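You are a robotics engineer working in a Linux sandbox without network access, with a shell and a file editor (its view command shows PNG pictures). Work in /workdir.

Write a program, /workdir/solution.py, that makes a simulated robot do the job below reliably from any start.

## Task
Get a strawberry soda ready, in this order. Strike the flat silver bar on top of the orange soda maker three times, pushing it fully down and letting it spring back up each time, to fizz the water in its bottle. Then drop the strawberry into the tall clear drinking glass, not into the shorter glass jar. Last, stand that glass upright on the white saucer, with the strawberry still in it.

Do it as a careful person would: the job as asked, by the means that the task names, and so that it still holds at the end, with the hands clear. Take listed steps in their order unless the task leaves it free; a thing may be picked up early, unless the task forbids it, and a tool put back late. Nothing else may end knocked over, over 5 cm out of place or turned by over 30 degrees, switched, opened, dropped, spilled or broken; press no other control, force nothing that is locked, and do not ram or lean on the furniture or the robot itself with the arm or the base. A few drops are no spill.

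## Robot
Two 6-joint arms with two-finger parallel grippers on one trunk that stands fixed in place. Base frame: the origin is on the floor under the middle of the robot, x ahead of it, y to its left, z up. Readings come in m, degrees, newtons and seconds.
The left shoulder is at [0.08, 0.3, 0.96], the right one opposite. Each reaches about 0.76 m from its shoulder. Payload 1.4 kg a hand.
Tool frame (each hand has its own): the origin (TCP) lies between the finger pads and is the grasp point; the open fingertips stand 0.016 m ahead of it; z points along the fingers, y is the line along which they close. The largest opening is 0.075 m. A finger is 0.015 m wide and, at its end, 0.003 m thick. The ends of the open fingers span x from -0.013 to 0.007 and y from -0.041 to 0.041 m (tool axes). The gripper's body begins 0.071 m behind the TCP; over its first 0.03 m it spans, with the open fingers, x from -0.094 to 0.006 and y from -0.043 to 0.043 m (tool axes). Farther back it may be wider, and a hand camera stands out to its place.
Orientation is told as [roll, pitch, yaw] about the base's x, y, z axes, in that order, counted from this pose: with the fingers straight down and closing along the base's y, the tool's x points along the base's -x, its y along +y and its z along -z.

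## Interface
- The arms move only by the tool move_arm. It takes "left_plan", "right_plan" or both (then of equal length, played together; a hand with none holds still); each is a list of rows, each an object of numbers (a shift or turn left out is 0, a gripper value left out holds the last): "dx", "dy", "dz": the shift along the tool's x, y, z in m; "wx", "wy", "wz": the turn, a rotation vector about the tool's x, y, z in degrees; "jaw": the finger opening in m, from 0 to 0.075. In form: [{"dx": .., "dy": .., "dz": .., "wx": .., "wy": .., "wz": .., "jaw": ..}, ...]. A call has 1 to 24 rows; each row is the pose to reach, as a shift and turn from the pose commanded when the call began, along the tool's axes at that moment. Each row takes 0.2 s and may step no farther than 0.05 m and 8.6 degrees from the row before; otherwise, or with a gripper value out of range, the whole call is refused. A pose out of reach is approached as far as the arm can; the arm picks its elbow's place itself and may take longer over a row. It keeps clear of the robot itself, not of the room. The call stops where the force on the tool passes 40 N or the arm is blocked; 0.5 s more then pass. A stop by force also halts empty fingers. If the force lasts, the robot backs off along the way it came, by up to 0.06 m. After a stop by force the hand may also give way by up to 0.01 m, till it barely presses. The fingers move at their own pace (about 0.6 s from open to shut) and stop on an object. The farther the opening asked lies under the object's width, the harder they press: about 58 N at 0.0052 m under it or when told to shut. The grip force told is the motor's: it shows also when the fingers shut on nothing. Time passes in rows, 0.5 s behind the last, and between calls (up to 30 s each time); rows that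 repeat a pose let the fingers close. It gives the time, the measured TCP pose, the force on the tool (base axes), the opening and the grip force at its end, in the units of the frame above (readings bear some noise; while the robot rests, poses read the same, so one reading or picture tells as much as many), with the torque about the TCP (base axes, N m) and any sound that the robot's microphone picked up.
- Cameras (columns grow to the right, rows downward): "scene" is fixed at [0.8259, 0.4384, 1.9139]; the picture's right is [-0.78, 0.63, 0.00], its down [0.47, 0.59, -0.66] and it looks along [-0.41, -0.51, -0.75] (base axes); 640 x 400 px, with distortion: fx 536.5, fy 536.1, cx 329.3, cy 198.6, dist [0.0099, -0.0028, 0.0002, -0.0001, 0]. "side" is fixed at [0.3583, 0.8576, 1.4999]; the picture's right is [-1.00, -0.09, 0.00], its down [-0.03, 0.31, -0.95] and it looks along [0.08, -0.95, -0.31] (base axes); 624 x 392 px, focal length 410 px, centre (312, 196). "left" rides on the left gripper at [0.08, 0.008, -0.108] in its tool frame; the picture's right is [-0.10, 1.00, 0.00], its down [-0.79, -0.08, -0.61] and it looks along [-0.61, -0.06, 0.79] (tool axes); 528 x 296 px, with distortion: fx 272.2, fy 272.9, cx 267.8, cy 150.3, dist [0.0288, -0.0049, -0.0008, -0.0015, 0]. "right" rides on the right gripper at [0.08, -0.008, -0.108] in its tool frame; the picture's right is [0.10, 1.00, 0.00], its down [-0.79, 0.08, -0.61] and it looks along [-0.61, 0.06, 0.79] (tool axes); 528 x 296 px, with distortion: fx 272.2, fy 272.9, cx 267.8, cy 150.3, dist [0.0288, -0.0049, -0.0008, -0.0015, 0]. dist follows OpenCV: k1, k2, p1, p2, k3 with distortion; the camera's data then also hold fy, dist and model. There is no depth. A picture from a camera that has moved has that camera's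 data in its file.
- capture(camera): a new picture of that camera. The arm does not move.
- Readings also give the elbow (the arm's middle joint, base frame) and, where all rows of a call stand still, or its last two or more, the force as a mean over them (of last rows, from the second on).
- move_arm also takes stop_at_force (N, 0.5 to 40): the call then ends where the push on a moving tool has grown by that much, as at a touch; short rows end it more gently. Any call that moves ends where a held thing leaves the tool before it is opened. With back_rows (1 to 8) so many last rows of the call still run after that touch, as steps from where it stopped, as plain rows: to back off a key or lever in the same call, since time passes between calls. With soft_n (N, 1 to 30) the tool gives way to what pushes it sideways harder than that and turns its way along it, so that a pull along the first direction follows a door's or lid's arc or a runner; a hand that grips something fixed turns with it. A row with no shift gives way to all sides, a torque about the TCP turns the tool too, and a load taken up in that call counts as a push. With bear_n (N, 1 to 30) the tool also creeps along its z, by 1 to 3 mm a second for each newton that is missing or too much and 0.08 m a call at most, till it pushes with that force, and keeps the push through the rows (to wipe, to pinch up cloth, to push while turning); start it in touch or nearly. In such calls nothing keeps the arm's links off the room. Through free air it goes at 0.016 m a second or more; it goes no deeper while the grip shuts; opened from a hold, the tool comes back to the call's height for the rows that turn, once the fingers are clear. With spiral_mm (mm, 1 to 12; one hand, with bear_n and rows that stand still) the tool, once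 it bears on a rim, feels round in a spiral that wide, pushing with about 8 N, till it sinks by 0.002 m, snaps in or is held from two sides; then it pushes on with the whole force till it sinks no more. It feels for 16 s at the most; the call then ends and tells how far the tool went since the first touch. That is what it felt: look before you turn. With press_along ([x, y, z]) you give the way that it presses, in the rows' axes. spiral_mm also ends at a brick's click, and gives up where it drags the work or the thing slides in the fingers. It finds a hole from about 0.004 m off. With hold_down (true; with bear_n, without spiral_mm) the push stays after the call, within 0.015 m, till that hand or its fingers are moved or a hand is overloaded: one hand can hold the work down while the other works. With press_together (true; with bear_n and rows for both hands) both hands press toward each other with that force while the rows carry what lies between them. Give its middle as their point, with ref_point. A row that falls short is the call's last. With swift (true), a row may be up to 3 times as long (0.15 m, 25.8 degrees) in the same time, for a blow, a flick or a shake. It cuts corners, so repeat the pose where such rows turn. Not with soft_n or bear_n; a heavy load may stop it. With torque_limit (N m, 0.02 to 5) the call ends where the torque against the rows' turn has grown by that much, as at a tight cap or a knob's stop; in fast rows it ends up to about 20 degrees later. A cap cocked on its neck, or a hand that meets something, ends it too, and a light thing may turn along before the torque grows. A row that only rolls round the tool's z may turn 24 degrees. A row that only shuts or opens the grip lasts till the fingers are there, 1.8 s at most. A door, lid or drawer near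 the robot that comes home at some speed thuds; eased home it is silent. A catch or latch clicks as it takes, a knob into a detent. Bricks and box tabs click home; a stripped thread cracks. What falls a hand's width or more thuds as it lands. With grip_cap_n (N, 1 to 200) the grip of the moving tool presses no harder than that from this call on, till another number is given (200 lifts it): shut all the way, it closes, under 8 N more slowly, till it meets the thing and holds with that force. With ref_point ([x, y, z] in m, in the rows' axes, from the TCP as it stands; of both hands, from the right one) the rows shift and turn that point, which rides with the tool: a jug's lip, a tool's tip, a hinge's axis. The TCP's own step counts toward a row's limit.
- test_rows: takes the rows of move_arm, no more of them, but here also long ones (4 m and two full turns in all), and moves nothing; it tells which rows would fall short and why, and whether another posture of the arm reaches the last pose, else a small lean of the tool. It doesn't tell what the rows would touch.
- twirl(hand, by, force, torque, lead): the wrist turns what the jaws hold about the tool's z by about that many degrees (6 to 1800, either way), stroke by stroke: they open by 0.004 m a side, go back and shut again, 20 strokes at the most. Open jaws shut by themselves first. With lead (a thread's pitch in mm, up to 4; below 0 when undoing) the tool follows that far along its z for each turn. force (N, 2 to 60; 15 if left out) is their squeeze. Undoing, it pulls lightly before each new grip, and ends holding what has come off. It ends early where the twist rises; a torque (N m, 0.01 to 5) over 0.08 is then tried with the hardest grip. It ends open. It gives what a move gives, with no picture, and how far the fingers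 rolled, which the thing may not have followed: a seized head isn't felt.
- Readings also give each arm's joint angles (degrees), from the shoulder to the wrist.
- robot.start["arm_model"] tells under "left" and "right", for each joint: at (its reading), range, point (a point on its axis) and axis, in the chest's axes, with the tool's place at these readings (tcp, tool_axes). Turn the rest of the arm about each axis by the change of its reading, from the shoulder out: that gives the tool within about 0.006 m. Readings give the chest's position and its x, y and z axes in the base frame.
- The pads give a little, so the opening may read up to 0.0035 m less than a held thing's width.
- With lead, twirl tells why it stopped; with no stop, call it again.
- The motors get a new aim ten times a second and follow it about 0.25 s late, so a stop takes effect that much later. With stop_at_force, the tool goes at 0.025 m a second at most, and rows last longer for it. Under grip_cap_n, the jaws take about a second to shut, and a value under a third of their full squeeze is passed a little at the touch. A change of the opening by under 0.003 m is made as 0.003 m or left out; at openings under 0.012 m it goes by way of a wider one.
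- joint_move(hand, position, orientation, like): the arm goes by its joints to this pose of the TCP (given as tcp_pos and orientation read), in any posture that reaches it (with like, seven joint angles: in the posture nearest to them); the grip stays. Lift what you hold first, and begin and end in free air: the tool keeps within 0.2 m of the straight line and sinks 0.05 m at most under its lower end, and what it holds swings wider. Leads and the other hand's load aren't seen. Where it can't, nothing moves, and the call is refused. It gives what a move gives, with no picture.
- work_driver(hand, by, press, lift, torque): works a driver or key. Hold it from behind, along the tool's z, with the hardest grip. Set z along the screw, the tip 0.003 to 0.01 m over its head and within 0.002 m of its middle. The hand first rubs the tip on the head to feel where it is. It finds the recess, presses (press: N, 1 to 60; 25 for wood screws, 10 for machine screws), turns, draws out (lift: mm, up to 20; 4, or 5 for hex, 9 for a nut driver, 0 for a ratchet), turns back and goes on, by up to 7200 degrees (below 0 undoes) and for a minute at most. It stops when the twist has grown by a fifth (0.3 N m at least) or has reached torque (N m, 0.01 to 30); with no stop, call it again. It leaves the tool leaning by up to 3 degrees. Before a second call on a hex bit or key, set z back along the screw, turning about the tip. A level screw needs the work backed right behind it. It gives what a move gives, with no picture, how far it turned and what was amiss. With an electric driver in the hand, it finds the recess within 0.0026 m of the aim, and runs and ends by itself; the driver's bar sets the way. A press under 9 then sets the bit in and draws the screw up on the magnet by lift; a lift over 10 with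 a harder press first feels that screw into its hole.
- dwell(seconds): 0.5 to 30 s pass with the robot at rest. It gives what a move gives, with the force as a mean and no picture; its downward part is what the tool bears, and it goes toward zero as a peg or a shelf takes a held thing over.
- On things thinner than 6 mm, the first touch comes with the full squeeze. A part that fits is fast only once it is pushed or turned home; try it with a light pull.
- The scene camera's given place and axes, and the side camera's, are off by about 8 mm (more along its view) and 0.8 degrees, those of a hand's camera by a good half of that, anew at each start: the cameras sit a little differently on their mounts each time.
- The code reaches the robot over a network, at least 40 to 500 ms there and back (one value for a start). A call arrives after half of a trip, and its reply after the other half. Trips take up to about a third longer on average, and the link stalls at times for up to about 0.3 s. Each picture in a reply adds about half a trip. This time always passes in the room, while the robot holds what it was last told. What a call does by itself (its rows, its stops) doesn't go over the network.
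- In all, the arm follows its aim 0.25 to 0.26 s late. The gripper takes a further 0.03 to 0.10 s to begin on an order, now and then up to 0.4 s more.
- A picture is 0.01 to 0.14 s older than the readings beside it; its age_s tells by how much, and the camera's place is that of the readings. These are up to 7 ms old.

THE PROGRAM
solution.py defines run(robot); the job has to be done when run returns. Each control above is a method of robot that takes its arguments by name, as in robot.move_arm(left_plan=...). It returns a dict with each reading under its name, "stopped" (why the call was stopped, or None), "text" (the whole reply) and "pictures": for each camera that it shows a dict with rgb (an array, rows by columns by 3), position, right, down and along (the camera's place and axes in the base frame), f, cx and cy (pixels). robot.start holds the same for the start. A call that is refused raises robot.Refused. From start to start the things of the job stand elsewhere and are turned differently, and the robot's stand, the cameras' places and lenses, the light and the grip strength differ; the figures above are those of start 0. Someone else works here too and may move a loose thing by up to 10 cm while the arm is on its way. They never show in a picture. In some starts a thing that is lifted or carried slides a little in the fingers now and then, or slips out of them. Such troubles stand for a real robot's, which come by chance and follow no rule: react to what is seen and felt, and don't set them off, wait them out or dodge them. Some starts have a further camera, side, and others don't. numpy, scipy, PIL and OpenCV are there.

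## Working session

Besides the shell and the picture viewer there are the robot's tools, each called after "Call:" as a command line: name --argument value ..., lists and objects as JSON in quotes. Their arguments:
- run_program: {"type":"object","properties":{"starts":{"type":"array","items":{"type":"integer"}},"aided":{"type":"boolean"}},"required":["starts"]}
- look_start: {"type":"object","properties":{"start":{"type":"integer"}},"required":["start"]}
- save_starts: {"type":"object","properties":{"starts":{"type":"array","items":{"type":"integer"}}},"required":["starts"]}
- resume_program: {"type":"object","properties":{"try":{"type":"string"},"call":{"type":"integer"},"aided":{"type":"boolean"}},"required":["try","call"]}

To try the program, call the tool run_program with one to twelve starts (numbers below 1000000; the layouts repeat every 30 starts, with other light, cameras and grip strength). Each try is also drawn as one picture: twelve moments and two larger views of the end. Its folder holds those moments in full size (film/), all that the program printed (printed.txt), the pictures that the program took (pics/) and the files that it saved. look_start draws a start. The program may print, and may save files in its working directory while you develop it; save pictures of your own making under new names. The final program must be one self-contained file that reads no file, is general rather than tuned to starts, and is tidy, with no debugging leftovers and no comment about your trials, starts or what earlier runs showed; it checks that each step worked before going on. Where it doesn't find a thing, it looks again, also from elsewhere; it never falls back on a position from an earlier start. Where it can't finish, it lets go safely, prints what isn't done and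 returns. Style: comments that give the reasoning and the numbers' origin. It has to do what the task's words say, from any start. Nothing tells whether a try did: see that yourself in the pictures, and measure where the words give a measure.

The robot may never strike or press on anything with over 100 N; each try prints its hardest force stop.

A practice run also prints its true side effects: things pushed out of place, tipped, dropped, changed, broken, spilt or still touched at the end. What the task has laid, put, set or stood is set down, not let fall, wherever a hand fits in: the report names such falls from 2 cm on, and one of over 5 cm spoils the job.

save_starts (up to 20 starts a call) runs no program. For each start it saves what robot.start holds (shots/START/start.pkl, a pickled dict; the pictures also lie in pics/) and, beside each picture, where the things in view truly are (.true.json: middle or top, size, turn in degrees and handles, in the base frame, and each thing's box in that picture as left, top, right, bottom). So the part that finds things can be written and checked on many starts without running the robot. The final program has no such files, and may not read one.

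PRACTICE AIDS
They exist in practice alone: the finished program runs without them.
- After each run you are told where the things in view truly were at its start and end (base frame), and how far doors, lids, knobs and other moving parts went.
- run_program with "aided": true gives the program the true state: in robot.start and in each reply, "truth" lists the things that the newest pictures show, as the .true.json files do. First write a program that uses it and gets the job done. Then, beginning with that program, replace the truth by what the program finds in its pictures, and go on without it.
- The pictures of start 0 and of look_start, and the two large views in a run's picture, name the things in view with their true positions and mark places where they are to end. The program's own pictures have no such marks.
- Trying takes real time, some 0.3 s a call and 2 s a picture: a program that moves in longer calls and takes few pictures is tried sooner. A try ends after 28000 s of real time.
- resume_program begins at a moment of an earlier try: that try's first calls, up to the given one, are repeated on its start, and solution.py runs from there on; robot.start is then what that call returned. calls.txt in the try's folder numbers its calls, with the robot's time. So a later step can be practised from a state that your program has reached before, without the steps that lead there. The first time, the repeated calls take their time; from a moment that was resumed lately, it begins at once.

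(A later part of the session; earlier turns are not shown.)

```bash
cd /workdir/dev && ls -la && cat build.sh && wc -l p*.py devtail.py && cat p0_head.py p3_arm.py
```

```text
total 17992
drwxr-xr-x 4 agent agent    4096 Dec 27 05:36 .
drwxr-xr-x 7 agent agent    4096 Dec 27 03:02 ..
-rwxr-xr-x 1 agent agent     290 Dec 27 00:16 build.sh
-rw-r--r-- 1 agent agent    2090 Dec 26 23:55 common.py
-rw-r--r-- 1 agent agent    2268 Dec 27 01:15 devtail.py
-rw-r--r-- 1 agent agent    1282 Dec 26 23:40 e1.py
-rw-r--r-- 1 agent agent    1297 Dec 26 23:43 e2.py
-rw-r--r-- 1 agent agent    3511 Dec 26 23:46 e3.py
-rw-r--r-- 1 agent agent    2836 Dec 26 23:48 e4.py
-rw-r--r-- 1 agent agent    2386 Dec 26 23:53 e5.py
-rw-r--r-- 1 agent agent     322 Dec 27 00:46 ed.py
-rw-r--r-- 1 agent agent  496340 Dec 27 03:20 ev.pkl
-rw-r--r-- 1 agent agent    2984 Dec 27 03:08 ev.py
-rw-r--r-- 1 agent agent     599 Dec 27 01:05 evs.py
-rw-r--r-- 1 agent agent    4804 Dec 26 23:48 explib.py
-rw-r--r-- 1 agent agent     938 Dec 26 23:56 f1.py
-rw-r--r-- 1 agent agent    2245 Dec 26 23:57 f2.py
-rw-r--r-- 1 agent agent     582 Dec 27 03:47 force.py
-rw-r--r-- 1 agent agent     380 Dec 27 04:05 force2.py
-rw-r--r-- 1 agent agent     535 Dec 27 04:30 force3.py
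-rw-r--r-- 1 agent agent     721 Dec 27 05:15 force4.py
-rw-r--r-- 1 agent agent    1031 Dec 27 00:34 log.py
-rw-r--r-- 1 agent agent 2440221 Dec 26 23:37 m0.png
-rw-r--r-- 1 agent agent 2412002 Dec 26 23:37 m1.png
-rw-r--r-- 1 agent agent 2441668 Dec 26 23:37 m2.png
-rw-r--r-- 1 agent agent 2497108 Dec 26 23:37 m3.png
-rw-r--r-- 1 agent agent 2476409 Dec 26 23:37 m4.png
-rw-r--r-- 1 agent agent    1878 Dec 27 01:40 mkset.py
-rw-r--r-- 1 agent agent     156 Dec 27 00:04 mods.py
-rw-r--r-- 1 agent agent 1379481 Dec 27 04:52 o.png
-rw-r--r-- 1 agent agent  935983 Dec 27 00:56 o1.png
-rw-r--r-- 1 agent agent 1259518 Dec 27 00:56 o2.png
drwxr-xr-x 2 agent agent    4096 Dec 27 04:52 old
-rw-r--r-- 1 agent agent    1601 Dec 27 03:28 p0_head.py
-rw-r--r-- 1 agent agent    6498 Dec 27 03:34 p1_vis.py
-rw-r--r-- 1 agent agent   14570 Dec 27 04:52 p2_find.py
-rw-r--r-- 1 agent agent   12952 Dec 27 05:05 p3_arm.py
-rw-r--r-- 1 agent agent   32634 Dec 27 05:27 p4_job.py
drwxr-xr-x 2 agent agent    4096 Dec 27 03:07 sets
-rw-r--r-- 1 agent agent     512 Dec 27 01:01 sets.py
-rw-r--r-- 1 agent agent    1533 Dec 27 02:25 show.py
-rw-r--r-- 1 agent agent     695 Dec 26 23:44 showlog.py
-rw-r--r-- 1 agent agent    1364 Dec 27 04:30 summ.py
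-rw-r--r-- 1 agent agent    1268 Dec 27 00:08 t1.py
-rw-r--r-- 1 agent agent     396 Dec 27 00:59 t10.py
-rw-r--r-- 1 agent agent     281 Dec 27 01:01 t11.py
-rw-r--r-- 1 agent agent     614 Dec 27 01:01 t12.py
-rw-r--r-- 1 agent agent     445 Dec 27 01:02 t13.py
-rw-r--r-- 1 agent agent    1388 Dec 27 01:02 t14.py
-rw-r--r-- 1 agent agent     555 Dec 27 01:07 t15.py
-rw-r--r-- 1 agent agent     929 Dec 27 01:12 t16.py
-rw-r--r-- 1 agent agent     693 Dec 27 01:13 t17.py
-rw-r--r-- 1 agent agent     537 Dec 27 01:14 t18.py
-rw-r--r-- 1 agent agent     647 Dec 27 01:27 t19.py
-rw-r--r-- 1 agent agent    1056 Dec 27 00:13 t2.py
-rw-r--r-- 1 agent agent    1074 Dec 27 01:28 t20.py
-rw-r--r-- 1 agent agent     534 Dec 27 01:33 t21.py
-rw-r--r-- 1 agent agent   93807 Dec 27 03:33 t22.pkl
-rw-r--r-- 1 agent agent    1388 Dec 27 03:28 t22.py
-rw-r--r-- 1 agent agent    1197 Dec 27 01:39 t23.py
-rw-r--r-- 1 agent agent    1314 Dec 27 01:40 t24.py
-rw-r--r-- 1 agent agent    1442 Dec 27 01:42 t25.py
-rw-r--r-- 1 agent agent    3278 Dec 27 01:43 t26.py
-rw-r--r-- 1 agent agent     390 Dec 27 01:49 t27.py
-rw-r--r-- 1 agent agent     815 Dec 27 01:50 t28.py
-rw-r--r-- 1 agent agent    1515 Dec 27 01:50 t29.py
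-rw-r--r-- 1 agent agent    3673 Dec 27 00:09 t3.py
-rw-r--r-- 1 agent agent    1178 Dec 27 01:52 t30.py
-rw-r--r-- 1 agent agent     603 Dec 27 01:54 t31.py
-rw-r--r-- 1 agent agent    1186 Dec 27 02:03 t32.py
-rw-r--r-- 1 agent agent    1106 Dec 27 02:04 t33.py
-rw-r--r-- 1 agent agent     916 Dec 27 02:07 t34.py
-rw-r--r-- 1 agent agent    1320 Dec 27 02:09 t35.py
-rw-r--r-- 1 agent agent     480 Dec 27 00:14 t4.py
-rw-r--r-- 1 agent agent     796 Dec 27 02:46 t40.py
-rw-r--r-- 1 agent agent    1592 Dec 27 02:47 t41.py
-rw-r--r-- 1 agent agent     875 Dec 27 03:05 t42.py
-rw-r--r-- 1 agent agent     607 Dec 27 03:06 t43.py
-rw-r--r-- 1 agent agent     979 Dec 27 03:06 t44.py
-rw-r--r-- 1 agent agent     990 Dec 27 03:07 t45.py
-rw-r--r-- 1 agent agent     563 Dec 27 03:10 t46.py
-rw-r--r-- 1 agent agent     628 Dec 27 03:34 t47.py
-rw-r--r-- 1 agent agent    1060 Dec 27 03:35 t48.py
-rw-r--r-- 1 agent agent     373 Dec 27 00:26 t5.py
-rw-r--r-- 1 agent agent     922 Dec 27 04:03 t50.py
-rw-r--r-- 1 agent agent     761 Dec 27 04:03 t51.py
-rw-r--r-- 1 agent agent     661 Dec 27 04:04 t52.py
-rw-r--r-- 1 agent agent     606 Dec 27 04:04 t53.py
-rw-r--r-- 1 agent agent    1952 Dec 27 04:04 t54.py
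-rw-r--r-- 1 agent agent    1998 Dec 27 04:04 t55.py
-rw-r--r-- 1 agent agent     777 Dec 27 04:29 t56.py
-rw-r--r-- 1 agent agent     782 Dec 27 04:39 t57.py
-rw-r--r-- 1 agent agent     800 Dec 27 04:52 t58.py
-rw-r--r-- 1 agent agent     824 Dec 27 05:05 t59.py
-rw-r--r-- 1 agent agent     506 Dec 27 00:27 t6.py
-rw-r--r-- 1 agent agent     957 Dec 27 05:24 t60.py
-rw-r--r-- 1 agent agent    1120 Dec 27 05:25 t61.py
-rw-r--r-- 1 agent agent    1036 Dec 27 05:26 t62.py
-rw-r--r-- 1 agent agent     826 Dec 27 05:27 t63.py
-rw-r--r-- 1 agent agent    1119 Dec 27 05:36 t64.py
-rw-r--r-- 1 agent agent     786 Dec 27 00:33 t7.py
-rw-r--r-- 1 agent agent     830 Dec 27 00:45 t8.py
-rw-r--r-- 1 agent agent     770 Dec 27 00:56 t9.py
-rw-r--r-- 1 agent agent     489 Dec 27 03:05 tl.py
-rw-r--r-- 1 agent agent    2480 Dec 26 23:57 v0.py
-rw-r--r-- 1 agent agent    3541 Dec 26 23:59 v1.py
-rw-r--r-- 1 agent agent    2831 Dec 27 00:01 v2.py
-rw-r--r-- 1 agent agent     330 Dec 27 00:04 v3.py
-rw-r--r-- 1 agent agent     782 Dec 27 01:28 x1.py
-rw-r--r-- 1 agent agent     732 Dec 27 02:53 x_head.py
-rw-r--r-- 1 agent agent     657 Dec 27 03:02 x_tail.py
-rw-r--r-- 1 agent agent 1496244 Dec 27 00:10 z.png
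#!/bin/bash
# dev: with harness;  final: without
cd /workdir/dev
if [ "$1" = final ]; then cat p[0-9]_*.py | grep -v '#DEV' > ../solution.py; else cat p[0-9]_*.py devtail.py > ../solution.py; fi
python3 -c "import ast;ast.parse(open('/workdir/solution.py').read())" && wc -l ../solution.py
   48 p0_head.py
  110 p1_vis.py
  282 p2_find.py
  242 p3_arm.py
  635 p4_job.py
   46 devtail.py
 1363 total
"""Fizz the water, drop the strawberry into the glass, stand the glass on the saucer.

The fixed cameras only tell roughly where to look. The arms are soft and their readings are off
by up to a centimetre, so every touch is aimed from the camera on the hand that makes it.
Lengths are in m, in the base frame unless said otherwise.
"""
import contextlib
import itertools
from dataclasses import dataclass

import cv2
import numpy as np
from scipy.spatial.transform import Rotation

UP = np.array([0.0, 0.0, 1.0])

# Sizes of the kitchen and its things, as measured.
COUNTER = 0.89
GLASS_HEIGHT, GLASS_RADIUS, GLASS_FLOOR = 0.11, 0.036, 0.008
JAR_HEIGHT = 0.085
SAUCER_HEIGHT, SAUCER_RADIUS, SAUCER_FLOOR = 0.023, 0.07, 0.005
BERRY_RADIUS = 0.0135

# Where each arm's upright first axis meets the height of its shoulder.
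BASES = {"left": np.array([0.06, 0.3, 0.96]), "right": np.array([0.06, -0.3, 0.96])}


def unit(vectors):
    return vectors / (np.linalg.norm(vectors, axis=-1, keepdims=True) + 1e-12)


def flat(vector):
    return vector * [1.0, 1.0, 0.0]


def apart(a, b):
    """Distance as seen from above."""
    return np.linalg.norm(flat(a - b), axis=-1)


def spread_over(start, end, count):
    """A column of evenly spread values that keeps half a step off both ends."""
    return start + (end - start) * ((np.arange(count) + 0.5) / count)[:, None]


def in_working_area(places):
    """Ahead of the robot's stand, and no farther than a slanted hand reaches at the counter."""
    return (places[..., 0] > 0.25) & (np.minimum(*(apart(places, base) for base in BASES.values())) < 0.69)


# ---------------------------------------------------------------------------------------------
# The arms. A hand's pose is (place of the TCP, tool axes as columns).
# ---------------------------------------------------------------------------------------------

FINGERS_DOWN = np.diag([-1.0, 1.0, -1.0])
CAMERA_AT = np.array([0.08, 0.0, -0.108])  # tool frame
TRAVEL_HEIGHT = 1.055                      # of the TCP: the fingertips pass 0.04 over the glass
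WIDE_OPEN = 0.075

# From the robot's arm_model: first axis to shoulder, upper arm, forearm (set off from the elbow's
# zero by BEND), the link between the wrist's pitch and yaw, and that yaw axis in the tool frame.
SHOULDER, UPPER_ARM, FOREARM, BEND, WRIST_LINK = 0.02, 0.264, 0.2522, np.radians(13.76), 0.074
WRIST_AT = np.array([-0.0438, 0.0, -0.1664])
# Joint ranges, less room for the corrections that come on top of a plan. The elbow's least angle
# keeps the arm from being stretched straight.
JOINTS_LOW = np.radians([-100, -70, 35, -83, -75, -108])
JOINTS_HIGH = np.radians([100, 105, 163, 83, 75, 108])

# One finger as the hand's camera sees it: (x, y beyond its inner face, z) in the tool frame.
FINGER_INNER = np.array([(-0.004, 0.0004, 0.016), (-0.013, -0.0012, 0.0), (-0.024, -0.0004, -0.0125),
                         (-0.035, 0.0012, -0.025), (-0.06, 0.0016, -0.04)])
FINGER_OUTER = np.array([(0.004, 0.0046, 0.015), (0.0045, 0.0066, 0.0), (0.005, 0.0122, -0.02),
                         (0.006, 0.0198, -0.04)])
FINGER_TIP = np.array([(0.003, 0.0, 0.016), (0.003, 0.003, 0.016)])
FINGER_ROOT = np.array([(x, y, -0.06) for x in (0.007, -0.08) for y in (0.0, 0.026)])


def toward(heading):
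    return np.array([np.cos(np.radians(heading)), np.sin(np.radians(heading)), 0.0])


def attitude(heading, tilt):
    """Tool axes with a level grip, the fingers raised by `tilt` degrees from down toward `heading`."""
    return Rotation.from_euler("ZY", [heading, -tilt], degrees=True).as_matrix() @ FINGERS_DOWN


def heading_and_tilt(axes):
    heading = np.degrees(np.arctan2(-axes[0, 1], axes[1, 1]))
    return heading, np.degrees(np.arctan2(axes[:, 2] @ toward(heading), -axes[2, 2]))


def turn_between(axes, other):
    """The rotation vector from one set of axes to another, in the former."""
    return Rotation.from_matrix(axes.T @ other).as_rotvec()


def straight(start, end, pace):
    """Poses on a straight line, at most `pace` apart and turning 190 degrees for each m of it."""
    turn = turn_between(start[1], end[1])
    count = int(np.ceil(max(np.linalg.norm(end[0] - start[0]), 0.3 * np.linalg.norm(turn), 1e-6) / pace))
    return [(start[0] + part * (end[0] - start[0]), start[1] @ Rotation.from_rotvec(part * turn).as_matrix())
            for part in np.arange(1, count + 1) / count]


def along(corners, count):
    """Evenly spaced points of a broken line."""
    way = np.r_[0, np.cumsum(np.linalg.norm(np.diff(corners, axis=0), axis=1))]
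    return np.stack([np.interp(np.linspace(0, way[-1], count), way, column) for column in corners.T], 1)


def on_fingers(points, gap):
    """Points of the one finger, placed on each of the two."""
    return [(points + [0, gap / 2, 0]) * [1, hand, 1] for hand in (1, -1)]


def hand_points(gap):
    """Points all over the hand, in the tool frame: fingers, body and wrist, camera on its stalk."""
    finger = np.vstack([along(FINGER_INNER, 9), along(FINGER_OUTER, 7), FINGER_ROOT])
    body = list(itertools.product(np.linspace(-0.094, 0.006, 6), np.linspace(-0.05, 0.05, 5), (-0.071, -0.1, -0.14)))
    stalk = along(np.array([(0.0, 0.0, -0.12), CAMERA_AT]), 5)
    return np.vstack([*on_fingers(finger, gap), body, stalk, block(CAMERA_AT - 0.02, CAMERA_AT + 0.02, 0.01)])


class Setback(Exception):
    """This attempt has failed; the step starts again from a fresh look."""


class Arm:
    """One arm. Its joints are soft, so it keeps apart what it was told (aim) and where it is."""

    def __init__(self, robot, side):
        self.robot, self.side, self.base = robot, side, BASES[side]
        self.outward = 1 if side == "left" else -1
        self.mount_error = np.zeros(3)  # where the camera sits, less where it is said to; tool frame
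        self.load = None                # the name of what it holds
        self.read(robot.start)
        self.aim = self.place, self.axes

    def read(self, reply):
        self.place = np.array(reply[self.side + "_tcp_pos"], float)
        self.axes = Rotation.from_euler("xyz", reply[self.side + "_orientation"], degrees=True).as_matrix() @ FINGERS_DOWN
        self.gap = reply[self.side + "_finger_gap"]

    # Geometry

    def heading_to(self, place):
        return np.degrees(np.arctan2(place[1] - self.base[1], place[0] - self.base[0]))

    def joints(self, place, axes):
        """Joint angles for a pose, elbow up. Beyond reach, those of the stretched arm."""
        wrist, fingers = place + axes @ WRIST_AT - self.base, axes[:, 2]
        out = unit(flat(wrist))
        across = np.cross(UP, out)
        pitch = np.arctan2(fingers @ out, fingers[2]) % (2 * np.pi)
        link = np.sin(pitch) * out + np.cos(pitch) * UP
        ahead, above = wrist @ out - WRIST_LINK * np.sin(pitch) - SHOULDER, wrist[2] - WRIST_LINK * np.cos(pitch)
        elbow = np.arccos(np.clip((ahead ** 2 + above ** 2 - UPPER_ARM ** 2 - FOREARM ** 2)
                                  / (2 * UPPER_ARM * FOREARM), -1, 1))
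        shoulder = np.arctan2(ahead, above) - np.arctan2(FOREARM * np.sin(elbow), UPPER_ARM + FOREARM * np.cos(elbow))
        yaw = np.arcsin(np.clip(fingers @ across, -1, 1))
        unrolled = across * np.cos(yaw) - link * np.sin(yaw)
        roll = np.arctan2(np.cross(unrolled, axes[:, 1]) @ fingers, unrolled @ axes[:, 1])
        return np.array([np.arctan2(out[1], out[0]), shoulder, elbow + BEND, pitch - shoulder - elbow - BEND, yaw, roll])

    def pose_at(self, joints):
        swing, shoulder, elbow, wrist, yaw, roll = joints
        out = toward(np.degrees(swing))
        upper, fore, link = (np.sin(angle) * out + np.cos(angle) * UP
                             for angle in (shoulder, shoulder + elbow - BEND, shoulder + elbow + wrist))
        fingers = link * np.cos(yaw) + np.cross(UP, out) * np.sin(yaw)
        unrolled = np.cross(UP, out) * np.cos(yaw) - link * np.sin(yaw)
        closing = unrolled * np.cos(roll) + np.cross(fingers, unrolled) * np.sin(roll)
        axes = np.stack([np.cross(closing, fingers), closing, fingers], 1)
        return self.base + SHOULDER * out + UPPER_ARM * upper + FOREARM * fore + WRIST_LINK * link - axes @ WRIST_AT, axes

    def reaches(self, place, axes):
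        joints = self.joints(place, axes)
        return bool(np.all((JOINTS_LOW < joints) & (joints < JOINTS_HIGH)))

    def steepest(self, place, heading, least_tilt):
        """The pose here with the least tilt that is in reach (raised fingers reach farther), or None."""
        poses = ((place, attitude(heading, tilt)) for tilt in np.arange(least_tilt, 121, 5))
        return next((pose for pose in poses if self.reaches(*pose)), None)

    def over(self, place, axes):
        """The pose at travelling height straight above this one, or None."""
        heading, tilt = heading_and_tilt(axes)
        return (self.steepest(flat(place) + TRAVEL_HEIGHT * UP, heading, tilt)
                or self.steepest(flat(place) + TRAVEL_HEIGHT * UP, self.heading_to(place), 20))

    def drawn_in(self, heading):
        """A pose from which the arm can swing round clear of all that stands on the counter."""
        return self.base + 0.25 * toward(heading) + 0.15 * UP, attitude(heading, 25)

    # Moving

    def follow(self, poses, jaw=None, **options):
        """Aim at the poses in turn, and give the last reply. Only a blow may end in a stop."""
        for first in range(0, len(poses), 24):
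            batch, (origin, axes) = poses[first:first + 24], self.aim
            rows = [dict(zip(("dx", "dy", "dz", "wx", "wy", "wz"),
                             map(float, [*axes.T @ (place - origin), *np.degrees(turn_between(axes, turned))])),
                         **({} if jaw is None else {"jaw": float(jaw)})) for place, turned in batch]
            reply = self.robot.move_arm(**{self.side + "_plan": rows}, **options)
            self.read(reply)
            # After a stop, or a row that fell short, the robot aims at where the hand has got to.
            cut_short = reply["stopped"] or "out of reach" in reply["text"]
            self.aim = (self.place, self.axes) if cut_short else batch[-1]
            if self.load and (self.gap < self.held_gap - 0.01 or "left the tool" in (reply["stopped"] or "")):
                lost, self.load = self.load, None
                raise Setback(f"the {lost} slipped out of the fingers")
            if reply["stopped"] and not options.get("swift"):
                raise Setback(reply["stopped"])
        return reply

    def hang_free(self):
        """In free air a hand rests within 0.008 and 0.025 rad of its aim; any more is our error since a stop."""
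        turn = Rotation.from_rotvec(np.clip(turn_between(self.axes, self.aim[1]), -0.025, 0.025))
        self.aim = self.place + np.clip(self.aim[0] - self.place, -0.008, 0.008), self.axes @ turn.as_matrix()

    def line(self, place, axes, pace=0.03, **options):
        return self.follow(straight(self.aim, (place, axes), pace), **options)

    def swing(self, place, axes, pace=0.04, **options):
        """Go by even turns of the joints: unlike a straight line, that never leaves the arm's reach."""
        start, end = self.joints(*self.aim), self.joints(place, axes)
        for count in itertools.count(1):
            poses = [self.aim] + [self.pose_at(joints) for joints in np.linspace(start, end, count + 1)[1:]]
            if all(len(straight(a, b, pace)) == 1 for a, b in zip(poses, poses[1:])):
                return self.follow(poses[1:], **options)

    def glide(self, place, axes, **options):
        """Go straight, which keeps the height and stays over the counter, if all the way is in reach."""
        in_reach = all(self.reaches(*pose) for pose in straight(self.aim, (place, axes), 0.03))
        return (self.line if in_reach else self.swing)(place, axes, **options)

    def shift(self, place, axes=None, pace=0.02, **options):
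        """Move the aim by what the hand lacks to this pose, which makes up for its sag."""
        turned = self.aim[1] if axes is None else axes @ self.axes.T @ self.aim[1]
        return self.line(self.aim[0] + place - self.place, turned, pace, **options)

    def settle(self, place, axes=None, within=0.002):
        """Shift till the hand is there. Friction swallows small moves, but a turn back may go twice too far."""
        lack = np.zeros(3)
        for _ in range(6):
            before, lack = lack, place - self.place
            if np.linalg.norm(lack) > within:
                self.shift(self.place + (lack / 2 if lack @ before < 0 else lack), axes)

    def grip(self, name, force, least, most):
        """Shut the fingers on a thing whose width is between `least` and `most`."""
        self.follow([self.aim], 0.0, grip_cap_n=force)
        note(name, 'gap', self.gap)  #DEV
        if not least < self.gap < most:
            raise Setback(f"the fingers missed the {name}")
        self.load, self.held_gap = name, self.gap

    def release(self, jaw):
        self.load = None
        self.follow([self.aim], jaw)

    # Seeing

    def snapshot(self):
        return self.robot.capture(camera=self.side)["pictures"][self.side], self.place, self.axes, self.gap

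    def view(self, picture, place, axes, gap):
        picture = {**picture, "position": picture["position"] + axes @ self.mount_error}
        view = View(picture, doubt=0.055)  # the hand is turned 2 to 6 degrees off its reading
        for finger in on_fingers(np.vstack([FINGER_INNER, FINGER_OUTER, FINGER_ROOT]), gap):
            view.hide(place + finger @ axes.T)
        return view

    def look(self):
        return self.view(*self.snapshot())

    def calibrate(self, snapshots):
        """Find where the camera sits on the hand, from the edges of the dark fingers."""
        views = [(View(picture), *rest) for picture, *rest in snapshots]
        edges = ((along(FINGER_INNER, 16), (0, 1, 0)), (along(FINGER_OUTER, 20), (0, -1, 0)),
                 (along(FINGER_TIP, 3), (0, 0, -1)))

        def score(errors, width):
            steps = [view.step("light", view.edge(place + (points - errors[:, None]) @ axes.T,
                                                  axes @ (np.array(inward) * [1, hand, 1])), width)
                     for view, place, axes, gap in views for curve, inward in edges
                     for hand, points in zip((1, -1), on_fingers(curve, gap))]
            return np.tanh(-np.nan_to_num(np.hstack(steps)) / 0.8).mean(1)

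        self.mount_error = refine(score, [np.zeros(3)], [0.006] * 3, [8, 4, 2, 1.5])[0]
```

```bash
cd /workdir/dev && cat p4_job.py
```

```text
# ---------------------------------------------------------------------------------------------
# The job
# ---------------------------------------------------------------------------------------------

class Unfinished(Exception):
    """The job can't be taken further."""


MAKER, BERRY, GLASS, SAUCER = "soda maker", "strawberry", "glass", "saucer"
FINDERS = {MAKER: find_makers, BERRY: find_berries, GLASS: find_glasses, SAUCER: find_saucers}
ENOUGH = {MAKER: 0.55, BERRY: 0.5, GLASS: 0.37, SAUCER: 0.4}  # the least scores that count as seen
SIZES = {GLASS: (GLASS_RADIUS, GLASS_HEIGHT), SAUCER: (SAUCER_RADIUS, SAUCER_HEIGHT)}
COUNTER_MIDDLE = np.array([0.5, 0.0, COUNTER])
NUDGED = 0.14  # how far from its last place a thing is sought: someone's 0.1 m, and our own error

BERRY_JAW = 0.05
BERRY_PAD = np.array([-0.001, 0.0, 0.008])  # the spot of the pads that takes the berry; tool frame
BERRY_WAIST = 0.013                         # its height then, which leaves the tips 0.004 off the counter
GLASS_WAIST = 0.062  # over the glass's centre of weight, and the gripper's body clears the rim by 0.012
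CARRY_LIFT = SAUCER_HEIGHT + 0.015  # clears the saucer, yet a glass that slides right down is still held


@dataclass
class Hold:
    """How the glass sits in the hand."""
    foot: np.ndarray     # its foot, in the tool frame
    tilt: float          # the hand's tilt that keeps it upright
    berry: float = None  # how high over the foot the top of the berry in it was first seen
    slid: float = 0.0
    setbacks: int = 0

    def pose(self, place, heading):
        """The hand's pose that has the glass upright with its foot at this place."""
        axes = attitude(heading, self.tilt)
        return place - axes @ self.foot, axes

    def watch(self, arm):
        """Follow the glass as it slides. That hardly shows on the glass, but well on the berry in it."""
        view, foot = arm.look(), arm.place + arm.axes @ self.foot
        ray = over_berry(view)
        level = view.eye[2] + apart(view.eye, foot) * ray[2] / np.linalg.norm(flat(ray)) - foot[2]
        if self.berry is None:
            self.berry = level
        self.foot = self.foot + (level - self.berry) * UP @ arm.axes
        note('watch', level - self.berry, self.foot, arm.gap, view=view, found=[])  #DEV
        self.slid += self.berry - level
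        # Held near its rim, the glass hangs askew by up to 12 degrees; so it is put down and gripped anew.
        if self.slid > 0.01:
            self.slid = 0.0
            raise Setback("the glass has slid in the fingers")


class Job:
    def __init__(self, robot):
        self.robot = robot
        self.arms = [Arm(robot, side) for side in BASES]
        self.working = None  # the arm that is out; the other is parked
        self.places = {}     # where each thing was last seen
        self.sought = set(FINDERS)  # the things that are yet to be found, or found again
        self.leads = {}      # where the last survey puts those
        self.surveys = 0
        self.swerve = 0      # degrees by which the hand heads off the straight way to a thing
        self.strikes = 0
        self.misses = []     # the headings from which the berry, as it lies now, has been missed
        self.handled = False  # whether the fingers have been at the berry
        self.berry_in = False
        self.at_glass = False  # whether the working hand's fingers are at or round the glass
        self.hold = None

    # Getting about

    def rise(self, arm):
        for _ in range(2):
            if arm.place[2] < TRAVEL_HEIGHT - 0.025:
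                arm.line(*(arm.over(arm.place, arm.axes) or arm.drawn_in(arm.heading_to(arm.place))))
            arm.hang_free()

    def park(self):
        arm = self.working
        self.rise(arm)
        arm.swing(*arm.drawn_in(arm.heading_to(arm.place)))
        arm.swing(*arm.drawn_in(35 * arm.outward))
        self.working = None

    def travel(self, arm, place, axes, jaw=WIDE_OPEN):
        """Take a hand to a pose at travelling height or above."""
        if self.working not in (None, arm):
            self.park()
        self.working = arm
        self.rise(arm)
        here, there = arm.heading_to(arm.place), arm.heading_to(place)
        if max(arm.place[2], place[2]) > TRAVEL_HEIGHT + 0.1:  # to or from the bar
            arm.swing(*arm.drawn_in(here))
            arm.swing(*arm.drawn_in(there))
        arm.glide(place, axes, jaw=None if arm.load else jaw)

    def nearest(self, place):
        return min(self.arms, key=lambda arm: apart(arm.base, place))

    def clearance(self, arm, poses, gap, *others):
        """The least room between the hand at these poses and the appliances, its own arm or these things."""
        maker = self.places[MAKER]
        # Upright cylinders, as (place, radius, height over the counter): the soda maker's plate, bottle
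        # and column, its neighbours in the row of appliances, and the arm's own post.
        around = [(maker + [-0.05, 0, 0], 0.095, 0.02), (maker + [-0.05, 0, 0], 0.055, 0.365),
                  (maker + [0.06, 0, 0], 0.06, 0.365), (maker + [0, 0.35, 0], 0.15, 0.365),
                  (maker + [0, -0.35, 0], 0.15, 0.365), (arm.base, 0.05, 0.35)]
        around += [(self.places[name], *SIZES[name]) for name in others]
        points = np.vstack([place + hand_points(gap) @ axes.T for place, axes in poses])
        return min(np.maximum(apart(points, place) - radius, points[:, 2] - COUNTER - height).min()
                   for place, radius, height in around)

    def free_spots(self, *others):
        """Places clear of these things and as far out as glass and saucer, from the middle outward."""
        ahead = (self.places[GLASS][0] + self.places[SAUCER][0]) / 2
        spots = (np.array([ahead, aside, COUNTER]) for aside in sorted(np.arange(-0.3, 0.31, 0.02), key=abs))
        return [spot for spot in spots if all(apart(spot, self.places[name]) > 0.13 for name in others)]

    # Looking

    def survey(self):
        """Sweep the counter with each hand's camera, and list where the things may be."""
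        views = []
        for arm in self.arms:
            snapshots = []
            for heading in ((10, -20, -45), (25, -5, -33))[self.surveys % 2]:
                self.travel(arm, *arm.drawn_in(heading * arm.outward))
                snapshots.append(arm.snapshot())
            # Each pose of the arms hides another part of the counter from the fixed cameras.
            views += [View(self.robot.capture(camera=camera)["pictures"][camera])
                      for camera in ("scene", "side") if camera in self.robot.start["pictures"]]
            if not self.surveys:
                arm.calibrate(snapshots)
            views += [arm.view(*snapshot) for snapshot in snapshots]
        self.surveys += 1
        for view in views: note('survey', view=view, found=[])  #DEV
        for name in self.sought:
            seen = [sighting for view in views for sighting in FINDERS[name](view, COUNTER_MIDDLE, 0.6)
                    if sighting.score > ENOUGH[name] and self.may_be(name, view, sighting)]
            self.leads[name] = self.agree(seen, ENOUGH[name])
        note('leads', self.leads)  #DEV

    def in_front(self, name, place):
        """Loose things stand before the row of appliances, whose jugs and bottles look much like the glass."""
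        return name == MAKER or MAKER in self.sought or place[0] < self.places[MAKER][0] - 0.12

    def may_be(self, name, view, sighting):
        """Rule out look-alikes. A glass that is seen again where it just was needn't be told from the jar."""
        return self.in_front(name, sighting.place) and not (name == GLASS and name in self.sought
                                                            and is_jar(view, sighting))

    @staticmethod
    def agree(sightings, enough):
        """Places that the sightings point to, those with the most support first."""
        places = np.array([sighting.place for sighting in sightings]).reshape(-1, 3)
        weights = np.array([max(sighting.score - enough, 0) ** 2 for sighting in sightings])
        close = apart(places[:, None], places[None]) < 0.06
        leads = []
        while weights.any() and len(leads) < 3:
            members = close[np.argmax(close @ weights)]
            leads.append(flat(np.average(places, 0, weights * members)) + COUNTER * UP)
            weights[members] = 0
        return leads

    def vantage(self, arm, name, place):
        """A pose whose camera has the thing whole in view, between and just under the fingertips."""
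        heading = arm.heading_to(place) + self.swerve
        if name == MAKER:
            return arm.steepest(place + BAR_END - 0.24 * toward(heading) - 0.04 * UP, heading, 50) or arm.drawn_in(heading)
        middle, off_fingers = (GLASS_HEIGHT / 2, 24 if arm.load else 28) if name == GLASS else (0.015, 23)
        for tilt in range(15, 56, 5):
            axes = attitude(heading, tilt)
            camera = axes @ CAMERA_AT
            back = (TRAVEL_HEIGHT + camera[2] - COUNTER - middle) * np.tan(np.radians(tilt + off_fingers))
            pose = flat(place - camera) - back * toward(heading) + TRAVEL_HEIGHT * UP, axes
            if arm.reaches(*pose):
                return pose
        return arm.drawn_in(heading)

    def spot(self, view, name, near, reach=NUDGED):
        """The thing in this picture, or None. Its place is kept."""
        found = [sighting for sighting in FINDERS[name](view, near, reach) if self.may_be(name, view, sighting)]
        note(name, [(s.place.round(3).tolist(), round(s.score, 2), round(s.share, 2)) for s in found[:2]], view=view, found=found)  #DEV
        found = rescue(view, name, near, reach, found)  #DEV
        if not found or found[0].score < ENOUGH[name] * max(found[0].share, 0.45):
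            # What lies behind a clear or white thing may hide it, so the next look is from elsewhere.
            self.swerve = {0: 20, 20: -20, -20: 0}[self.swerve]
            return None
        self.places[name] = found[0].place
        self.sought.discard(name)
        return found[0]

    def expect(self, view, name, near, within):
        """The thing, which has to be where the move that is under way was planned for."""
        seen = self.spot(view, name, near)
        if not seen or apart(seen.place, near) > within:
            raise Setback(f"the {name} isn't where it was")
        return seen

    def guesses(self, name):
        """Where to look for a thing: at its last place, then where one survey after another points."""
        last = self.places.get(name)
        if last is not None:
            yield last
            yield last - 0.08 * unit(flat(last - self.nearest(last).base))  # it may lie under the hand
        for _ in range(2):
            self.sought.add(name)
            if name not in self.leads:
                self.survey()
            for lead in self.leads.pop(name):
                self.sought.add(name)
                if self.in_front(name, lead):
                    yield lead

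    def inspect(self, name, arm=None):
        """Go and see the thing from close by. Gives its sighting and the view."""
        for guess in self.guesses(name):
            for _ in range(3):
                looker = arm or self.nearest(guess)
                self.travel(looker, *self.vantage(looker, name, guess))
                view = looker.look()
                seen = self.spot(view, name, guess)
                if not seen:
                    break
                if apart(seen.place, guess) < 0.035:
                    return seen, view
                guess = seen.place
        raise Unfinished(f"the {name} is nowhere to be seen")

    def get_ready(self):
        for arm in self.arms:
            # The hands may hang in front of the counter's edge, so first straight up.
            arm.line(flat(arm.place) - [0.005, 0, 0] + max(arm.place[2], 1.01) * UP, attitude(0, 5))
            self.working = arm
            self.park()
        for name in (MAKER, SAUCER, BERRY, GLASS):
            self.inspect(name)
        return True

    # Fizzing

    def fizz(self):
        maker, _ = self.inspect(MAKER)
        arm, heading = self.working, self.working.heading_to(maker.point(BAR_END))
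        # A second look from just before the bar, where the hand's wrong tilt hardly matters.
        before = arm.steepest(maker.point(BAR_END) - 0.1 * toward(heading) - 0.015 * UP, heading, 65)
        if before is None:
            raise Unfinished("the bar is out of reach")
        arm.swing(*before, jaw=0.05)
        bar = self.expect(arm.look(), MAKER, maker.place, 0.06).point(BAR_END)
        # The fingers point a little up, so that their flat undersides meet the bar at its very end.
        # They start 0.048 over it, for which the sagging arm is aimed 0.01 higher, and they
        # overlap it by 0.034, or by less if the arm is too short.
        for beyond in (0.008, 0.002, -0.004):
            raised = arm.steepest(bar + beyond * toward(heading) + 0.058 * UP, heading, 100)
            if raised and heading_and_tilt(raised[1])[1] < 118:
                break
        if raised is None:
            raise Unfinished("the bar is out of reach")
        note('beyond', beyond)  #DEV
        # Nearly shut, so that the bar can't pass between them.
        arm.swing(bar - 0.07 * toward(heading) + 0.033 * UP, attitude(heading, 90), jaw=0.02)
        try:
            while self.strikes < 3:
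                self.strike(arm, raised[0] - 0.01 * UP, raised[1])
        finally:
            arm.line(arm.place - 0.08 * toward(heading), attitude(heading, 90))
        return True

    def strike(self, arm, place, axes):
        """One blow, from this pose down to the bar's stop and up again."""
        heading, tilt = heading_and_tilt(axes)
        # Coming in from before the bar makes sure that it has been free to spring right up.
        arm.line(place - 0.05 * toward(heading), axes)
        arm.shift(place, pace=0.03)
        arm.settle(place, within=0.008)
        note('up', arm.place - place, 'lever', lever())  #DEV
        # The bar clicks halfway, and stops 0.02 down, where it needs some 5 N. The soft arm gives that
        # only when held back by up to 0.07, while it yields backward and its wrist by 12 degrees.
        # So it is aimed 0.09 past the stop, and it is no mishap if it then calls itself blocked.
        # Three rows make 0.25 m/s; a faster hand meets the stop with over 40 N.
        down = arm.aim[0] - 0.15 * UP + 0.012 * toward(heading), attitude(heading, tilt - 12)
        replies = [arm.follow(straight(arm.aim, down, 0.055), swift=True)]
        note('strike', tilt, arm.place - place, 'lever', lever())  #DEV
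        if arm.place[2] < place[2] - 0.095:
            raise Setback("the fingers went past the bar")
        if not replies[0]["stopped"] and arm.place[2] < down[0][2] + 0.085:
            replies.append(arm.follow([(flat(down[0]) + (arm.place[2] - 0.09) * UP, down[1])], swift=True))
< truncated lines 291-335 >
...ace[2] > lowest + 0.0008:
                return
            arm.shift(arm.place + 0.002 * UP)
        raise Setback("the hand is caught")

    def pick_berry(self):
        plan = self.plan_berry_grip(self.arms, self.places[BERRY])
        berry = self.inspect(BERRY, plan and plan[0])[0].place
        if apart(berry, self.places[GLASS]) < GLASS_RADIUS:
            raise Setback("the strawberry seems to be in the glass after all")
        plan = self.plan_berry_grip([self.working], berry) or self.plan_berry_grip(self.arms, berry)
        # Once dropped or pushed it lies on its side, and rolls away unless taken from above.
        if plan is None or self.handled and apart(berry, self.places[GLASS]) < 0.11:
            self.put_glass_aside()
            raise Setback("the glass was in the way")
        arm, grip, before = plan
        note('berry plan', arm.side, heading_and_tilt(grip[1]), arm.heading_to(grip[0]))  #DEV
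        self.travel(arm, *arm.over(*before), jaw=BERRY_JAW)
        arm.line(before[0] + 0.01 * UP, before[1])
        sag = arm.aim[0][2] - arm.place[2]
        goal = grip[0] + self.expect(arm.look(), BERRY, berry, 0.03).place - berry
        arm.settle(goal - 0.025 * grip[1][:, 2], within=0.004)
        goal = grip[0] + self.expect(arm.look(), BERRY, berry + goal - grip[0], 0.02).place - berry
        self.handled = True
        self.misses.append(heading_and_tilt(grip[1])[0])
        self.straddle(arm, goal, sag)
        note('straddle', arm.place - goal)  #DEV
        # 4 N holds its few grams well and stays under the 7 N that would dent it. Across, it is 0.027 at
        # most; held by its ends it tends to squirt out, so other headings are tried first.
        arm.grip(BERRY, 4, 0.018, 0.028 if len(self.misses) < 3 else 0.036)
        # Straight up at first, for the counter's edge may be close behind it.
        arm.shift(arm.place + 0.03 * UP, pace=0.015)
        self.misses = []

    def lay_berry(self, arm, spots):
        """Lay the berry on the first of these spots that the hand gets at."""
        for spot in spots:
            plan = self.plan_berry_grip([arm], spot)
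            if plan:
                _, grip, before = plan
                self.travel(arm, *arm.over(*before))
                arm.line(*before)
                arm.settle(grip[0] + 0.006 * UP, within=0.004)
                arm.release(BERRY_JAW)
                self.places[BERRY] = spot
                return
        raise Unfinished("there is no room to lay the strawberry down")

    def release_berry(self, arm):
        """Bring the berry just over the rim and let go, if the glass is still seen under it."""
        glass, _ = self.inspect(GLASS, arm)
        heading = arm.heading_to(glass.place) + self.swerve
        # At 25 degrees or more, the gripper's body hardly juts out beyond the glass.
        pose = arm.steepest(flat(glass.point(GLASS_HEIGHT * UP)) + (TRAVEL_HEIGHT + 0.01) * UP, heading, 25)
        if pose is None or heading_and_tilt(pose[1])[1] > 75:
            self.lay_berry(arm, self.free_spots(GLASS, SAUCER))
            raise Setback("the glass is out of this arm's reach")
        arm.glide(*pose)
        arm.settle(glass.point((GLASS_HEIGHT + 0.035) * UP) - arm.axes @ BERRY_PAD, within=0.003)
        glass = self.expect(arm.look(), GLASS, glass.place, 0.025)
        arm.settle(glass.point((GLASS_HEIGHT + 0.035) * UP) - arm.axes @ BERRY_PAD, within=0.005)
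        arm.release(arm.gap + 0.015)

    def see_berry_in(self, glass, view):
        self.berry_in = False
        for berry in find_berries(view, glass.place, 0.1):
            # Where the line of sight meets the level at which a berry lies in the glass. Inside,
            # that is within 0.014 of the axis; outside, 0.036 or more from it.
            ray, up = berry.place + BERRY_RADIUS * UP - view.eye, glass.axes[:, 2]
            middle = glass.point((GLASS_FLOOR + BERRY_RADIUS) * UP)
            off = np.linalg.norm(view.eye + ray * ((middle - view.eye) @ up) / (ray @ up) - middle)
            note('in glass?', off, berry.score)  #DEV
            if off < 0.026 and berry.score > 0.3:
                self.berry_in, self.places[BERRY] = True, glass.place
        return self.berry_in

    def drop_berry(self):
        arm = next((arm for arm in self.arms if arm.load), None)
        if arm is None:
            if self.see_berry_in(*self.inspect(GLASS)):
                return True
            self.pick_berry()
            arm = self.working
        try:
            self.release_berry(arm)
        finally:
            self.places[BERRY] = flat(arm.place) + COUNTER * UP  # whether it was let go or slipped out
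        return False

    # The glass

    def glass_poses(self, arm, foot):
        """The best (gripping pose, pose before it) for a glass that stands or is to stand here, or None."""
        best, least = None, np.inf
        for swerve, tilt in itertools.product(range(-60, 61, 10), (50, 55, 60)):
            heading = arm.heading_to(foot) + swerve
            grip = foot + GLASS_WAIST * UP, attitude(heading, tilt)
            before = grip[0] - 0.065 * toward(heading), grip[1]
            cost = abs(swerve - self.swerve) / 40 + abs(tilt - 55) / 10
            # Sagging under the glass, the hand is aimed up to 0.025 higher than it carries.
            if cost > least or not (arm.reaches(grip[0] + (CARRY_LIFT + 0.025) * UP, grip[1])
                                    and arm.reaches(*before) and arm.over(*before)):
                continue
            room = self.clearance(arm, [grip, before], WIDE_OPEN, SAUCER)
            cost += 100 * max(0.02 - room, 0)
            if room > 0.002 and cost < least:
                best, least = (grip, before), cost
        return best

    def carrier(self, goal):
        """The arm that takes the glass there with the least stretch, and its heading there; or None."""
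        glass = self.places[GLASS]
        for arm in sorted(self.arms, key=lambda arm: max(apart(arm.base, glass), apart(arm.base, goal))):
            poses = self.glass_poses(arm, glass) and self.glass_poses(arm, goal)
            if poses:
                return arm, heading_and_tilt(poses[0][1])[0]
        return None

    def sight_saucer(self, arm, heading):
        """See the saucer from about the pose that will stand the glass on it, where the arm errs alike."""
        planned = self.places[SAUCER]
        saucer, _ = self.inspect(SAUCER, arm)
        if apart(saucer.place, planned) > 0.04:
            raise Setback("the saucer isn't where it was")
        for back, swerve in itertools.product((0.075, 0.115), (0, -15, 15, -30, 30)):
            # Any closer or higher, and the saucer leaves the picture.
            low = (saucer.place - back * toward(heading + swerve) + (GLASS_WAIST + 0.015) * UP,
                   attitude(heading + swerve, 55))
            if arm.reaches(*low) and arm.over(*low) and self.clearance(arm, [low], WIDE_OPEN, GLASS) > 0.02:
                self.travel(arm, *arm.over(*low))
                arm.line(*low)
                return self.expect(arm.look(), SAUCER, saucer.place, 0.03)
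        return saucer

    def grip_glass(self, arm):
        """Slide the open fingers round the glass, with 0.004 to spare a side, and shut them."""
        planned = self.inspect(GLASS, arm)[0].place
        poses = self.glass_poses(arm, planned)
        if poses is None:
            raise Setback("the glass is out of this arm's reach")
        grip, before = poses
        self.travel(arm, *arm.over(*before))
        arm.line(before[0] + 0.005 * UP, before[1])
        self.at_glass = True
        for back in (0.055, 0.04, 0.0):
            glass = self.expect(arm.look(), GLASS, planned, 0.035)
            arm.settle(glass.point(GLASS_WAIST * UP) - back * unit(grip[0] - before[0]), within=0.0015 if back else 0.004)
        arm.grip(GLASS, 25, 0.06, 0.074)
        # The fingers have centred it between them.
        self.hold = Hold((glass.place - arm.place) @ arm.axes * [1, 0, 1], heading_and_tilt(arm.axes)[1])

    def carry_glass(self, arm, goal, heading):
        """Lift the glass and take it over the goal, in short hops with a look before each."""
        start = flat(arm.place + arm.axes @ self.hold.foot) + self.places[GLASS][2] * UP
        # The appliances stand at the back, so it goes sideways at the nearer of the two distances.
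        near, far = sorted((start, goal), key=lambda place: place[0])
        corners = np.array([start, [near[0], far[1], far[2]], goal])
        count = 2 + int(np.abs(goal - start).sum() / 0.06)
        for place, turn in zip(along(corners, count), np.linspace(heading_and_tilt(arm.axes)[0], heading, count)):
            if self.berry_in:
                self.hold.watch(arm)
            arm.settle(*self.hold.pose(place + CARRY_LIFT * UP, turn), within=0.008)
            if self.berry_in and apart(place, self.places[SAUCER]) > SAUCER_RADIUS + GLASS_RADIUS + 0.02:
                self.places[GLASS] = place  # the latest spot where it can be put down

    def lower_glass(self, arm, place, heading):
        """Bring the glass from its carrying height down onto this place."""
        if self.berry_in:
            self.hold.watch(arm)
        arm.settle(*self.hold.pose(place + 0.03 * UP, heading), within=0.003)
        over = self.hold.pose(place + 0.015 * UP, heading)
        arm.shift(*over)
        self.touch_down(arm, *over)

    @staticmethod
    def touch_down(arm, over, axes):
        """Sink straight down from this pose till what is under the glass has taken its weight."""
        # The glass weighs the hand down by up to 0.02, so the aim goes on that far after the touch.
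        sag = arm.aim[0][2] - arm.place[2]
        for _ in range(14):
            arm.shift(flat(over) + (arm.place[2] - 0.007) * UP, axes)
            note('lower', arm.place[2] - over[2] + 0.015, arm.aim[0] - arm.place, heading_and_tilt(arm.axes), arm.gap)  #DEV
            if arm.aim[0][2] - arm.place[2] < sag - 0.022:
                break

    def leave_glass(self, arm):
        arm.release(WIDE_OPEN)
        self.at_glass = False
        arm.shift(arm.place - 0.07 * toward(heading_and_tilt(arm.axes)[0]), pace=0.012)

    def stand_glass(self, arm, spot, heading):
        """Stand the held glass on a bare spot of the counter."""
        self.carry_glass(arm, spot, heading)
        self.lower_glass(arm, spot, heading)
        self.places[GLASS] = spot
        self.leave_glass(arm)

    def put_glass_aside(self):
        """Stand the glass near the middle, where it is in nothing's way and both arms reach it."""
        for spot in self.free_spots(BERRY, SAUCER):
            carrier = self.carrier(spot)
            if carrier:
                self.grip_glass(carrier[0])
                return self.stand_glass(carrier[0], spot, carrier[1])
        raise Unfinished("no hand can get at the glass")

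    def place_glass(self):
        glass, view = self.inspect(GLASS)
        if not self.see_berry_in(glass, view):
            self.persist(self.drop_berry)
            return False
        if apart(glass.place, self.places[SAUCER]) < 0.05:
            # The glass stands flat within 0.014 of the saucer's middle; beyond, it leans on the slope.
            saucer = self.spot(view, SAUCER, glass.place)
            note('on saucer?', saucer and apart(saucer.place, glass.place))  #DEV
            if saucer and apart(saucer.place, glass.place) < 0.014:
                return True
        if not any(self.glass_poses(arm, self.places[SAUCER]) for arm in self.arms):
            raise Unfinished("no hand can get at the saucer")
        carrier = self.carrier(self.places[SAUCER])
        if carrier is None:
            self.put_glass_aside()
            return False
        arm, heading = carrier
        saucer = self.sight_saucer(arm, heading)
        self.grip_glass(arm)
        self.carry_glass(arm, saucer.place, heading)
        self.lower_glass(arm, saucer.point(SAUCER_FLOOR * UP), heading)
        # Only this low does the camera see the saucer again, half of it and through the glass.
        self.expect(arm.look().trust(saucer), SAUCER, saucer.place, 0.018)
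        self.places[GLASS] = self.places[BERRY] = saucer.place
        self.leave_glass(arm)
        return False

    # The whole

    def put_glass_back(self):
        """A glass that a setback has left in the hand goes down where that is safe, or else where it is."""
        arm = self.working
        if arm is None or arm.load != GLASS:
            return
        self.hold.setbacks += 1
        # With no berry in it to watch, a slide shows only when the glass meets the counter and stops the arm.
        if self.berry_in and self.hold.setbacks < 5:
            return self.stand_glass(arm, self.places[GLASS], heading_and_tilt(arm.axes)[0])
        self.places[GLASS] = flat(arm.place + arm.axes @ self.hold.foot) + COUNTER * UP
        with contextlib.suppress(Setback):  # a stop on the way down means that it stands, too
            self.touch_down(arm, arm.place, arm.axes)
        self.leave_glass(arm)

    def draw_back(self):
        """A low, empty hand opens and draws back the way it came."""
        arm = self.working
        if arm is None or arm.load:
            return
        if self.at_glass:
            self.leave_glass(arm)
        elif arm.place[2] < COUNTER + GLASS_HEIGHT:
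            arm.release(np.clip(arm.gap, BERRY_JAW, WIDE_OPEN))
            arm.shift(arm.place - 0.03 * arm.axes[:, 2])

    def persist(self, step):
        """Repeat a step till it sees that it is done."""
        trouble, self.swerve = "it doesn't look done", 0
        for _ in range(12):
            try:
                self.put_glass_back()
                if step():
                    return
            except Setback as setback:
                trouble = setback
                note('SETBACK', setback)  #DEV
                with contextlib.suppress(Setback):
                    self.draw_back()
        raise Unfinished(trouble)

    def finish(self):
        """Put down the berry if it is still held, and take the hands away."""
        for arm in self.arms:
            if arm.load == BERRY:
                self.lay_berry(arm, [self.places[BERRY], *self.free_spots(GLASS, SAUCER)])
        if self.working:
            self.park()
        return True


def run(robot):
    job = Job(robot)
    steps = [("find the things", job.get_ready), ("strike the bar three times", job.fizz),
             ("drop the strawberry into the glass", job.drop_berry),
             ("stand the glass on the saucer", job.place_glass)]
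    try:
        while steps:
            job.persist(steps[0][1])
            steps.pop(0)
    except (Unfinished, robot.Refused) as trouble:
        print(f"Not done: {'; '.join(name for name, _ in steps)} ({trouble}).")
    try:
        job.persist(job.finish)
    except (Unfinished, robot.Refused) as trouble:
        print(f"The hands aren't clear ({trouble}).")
```

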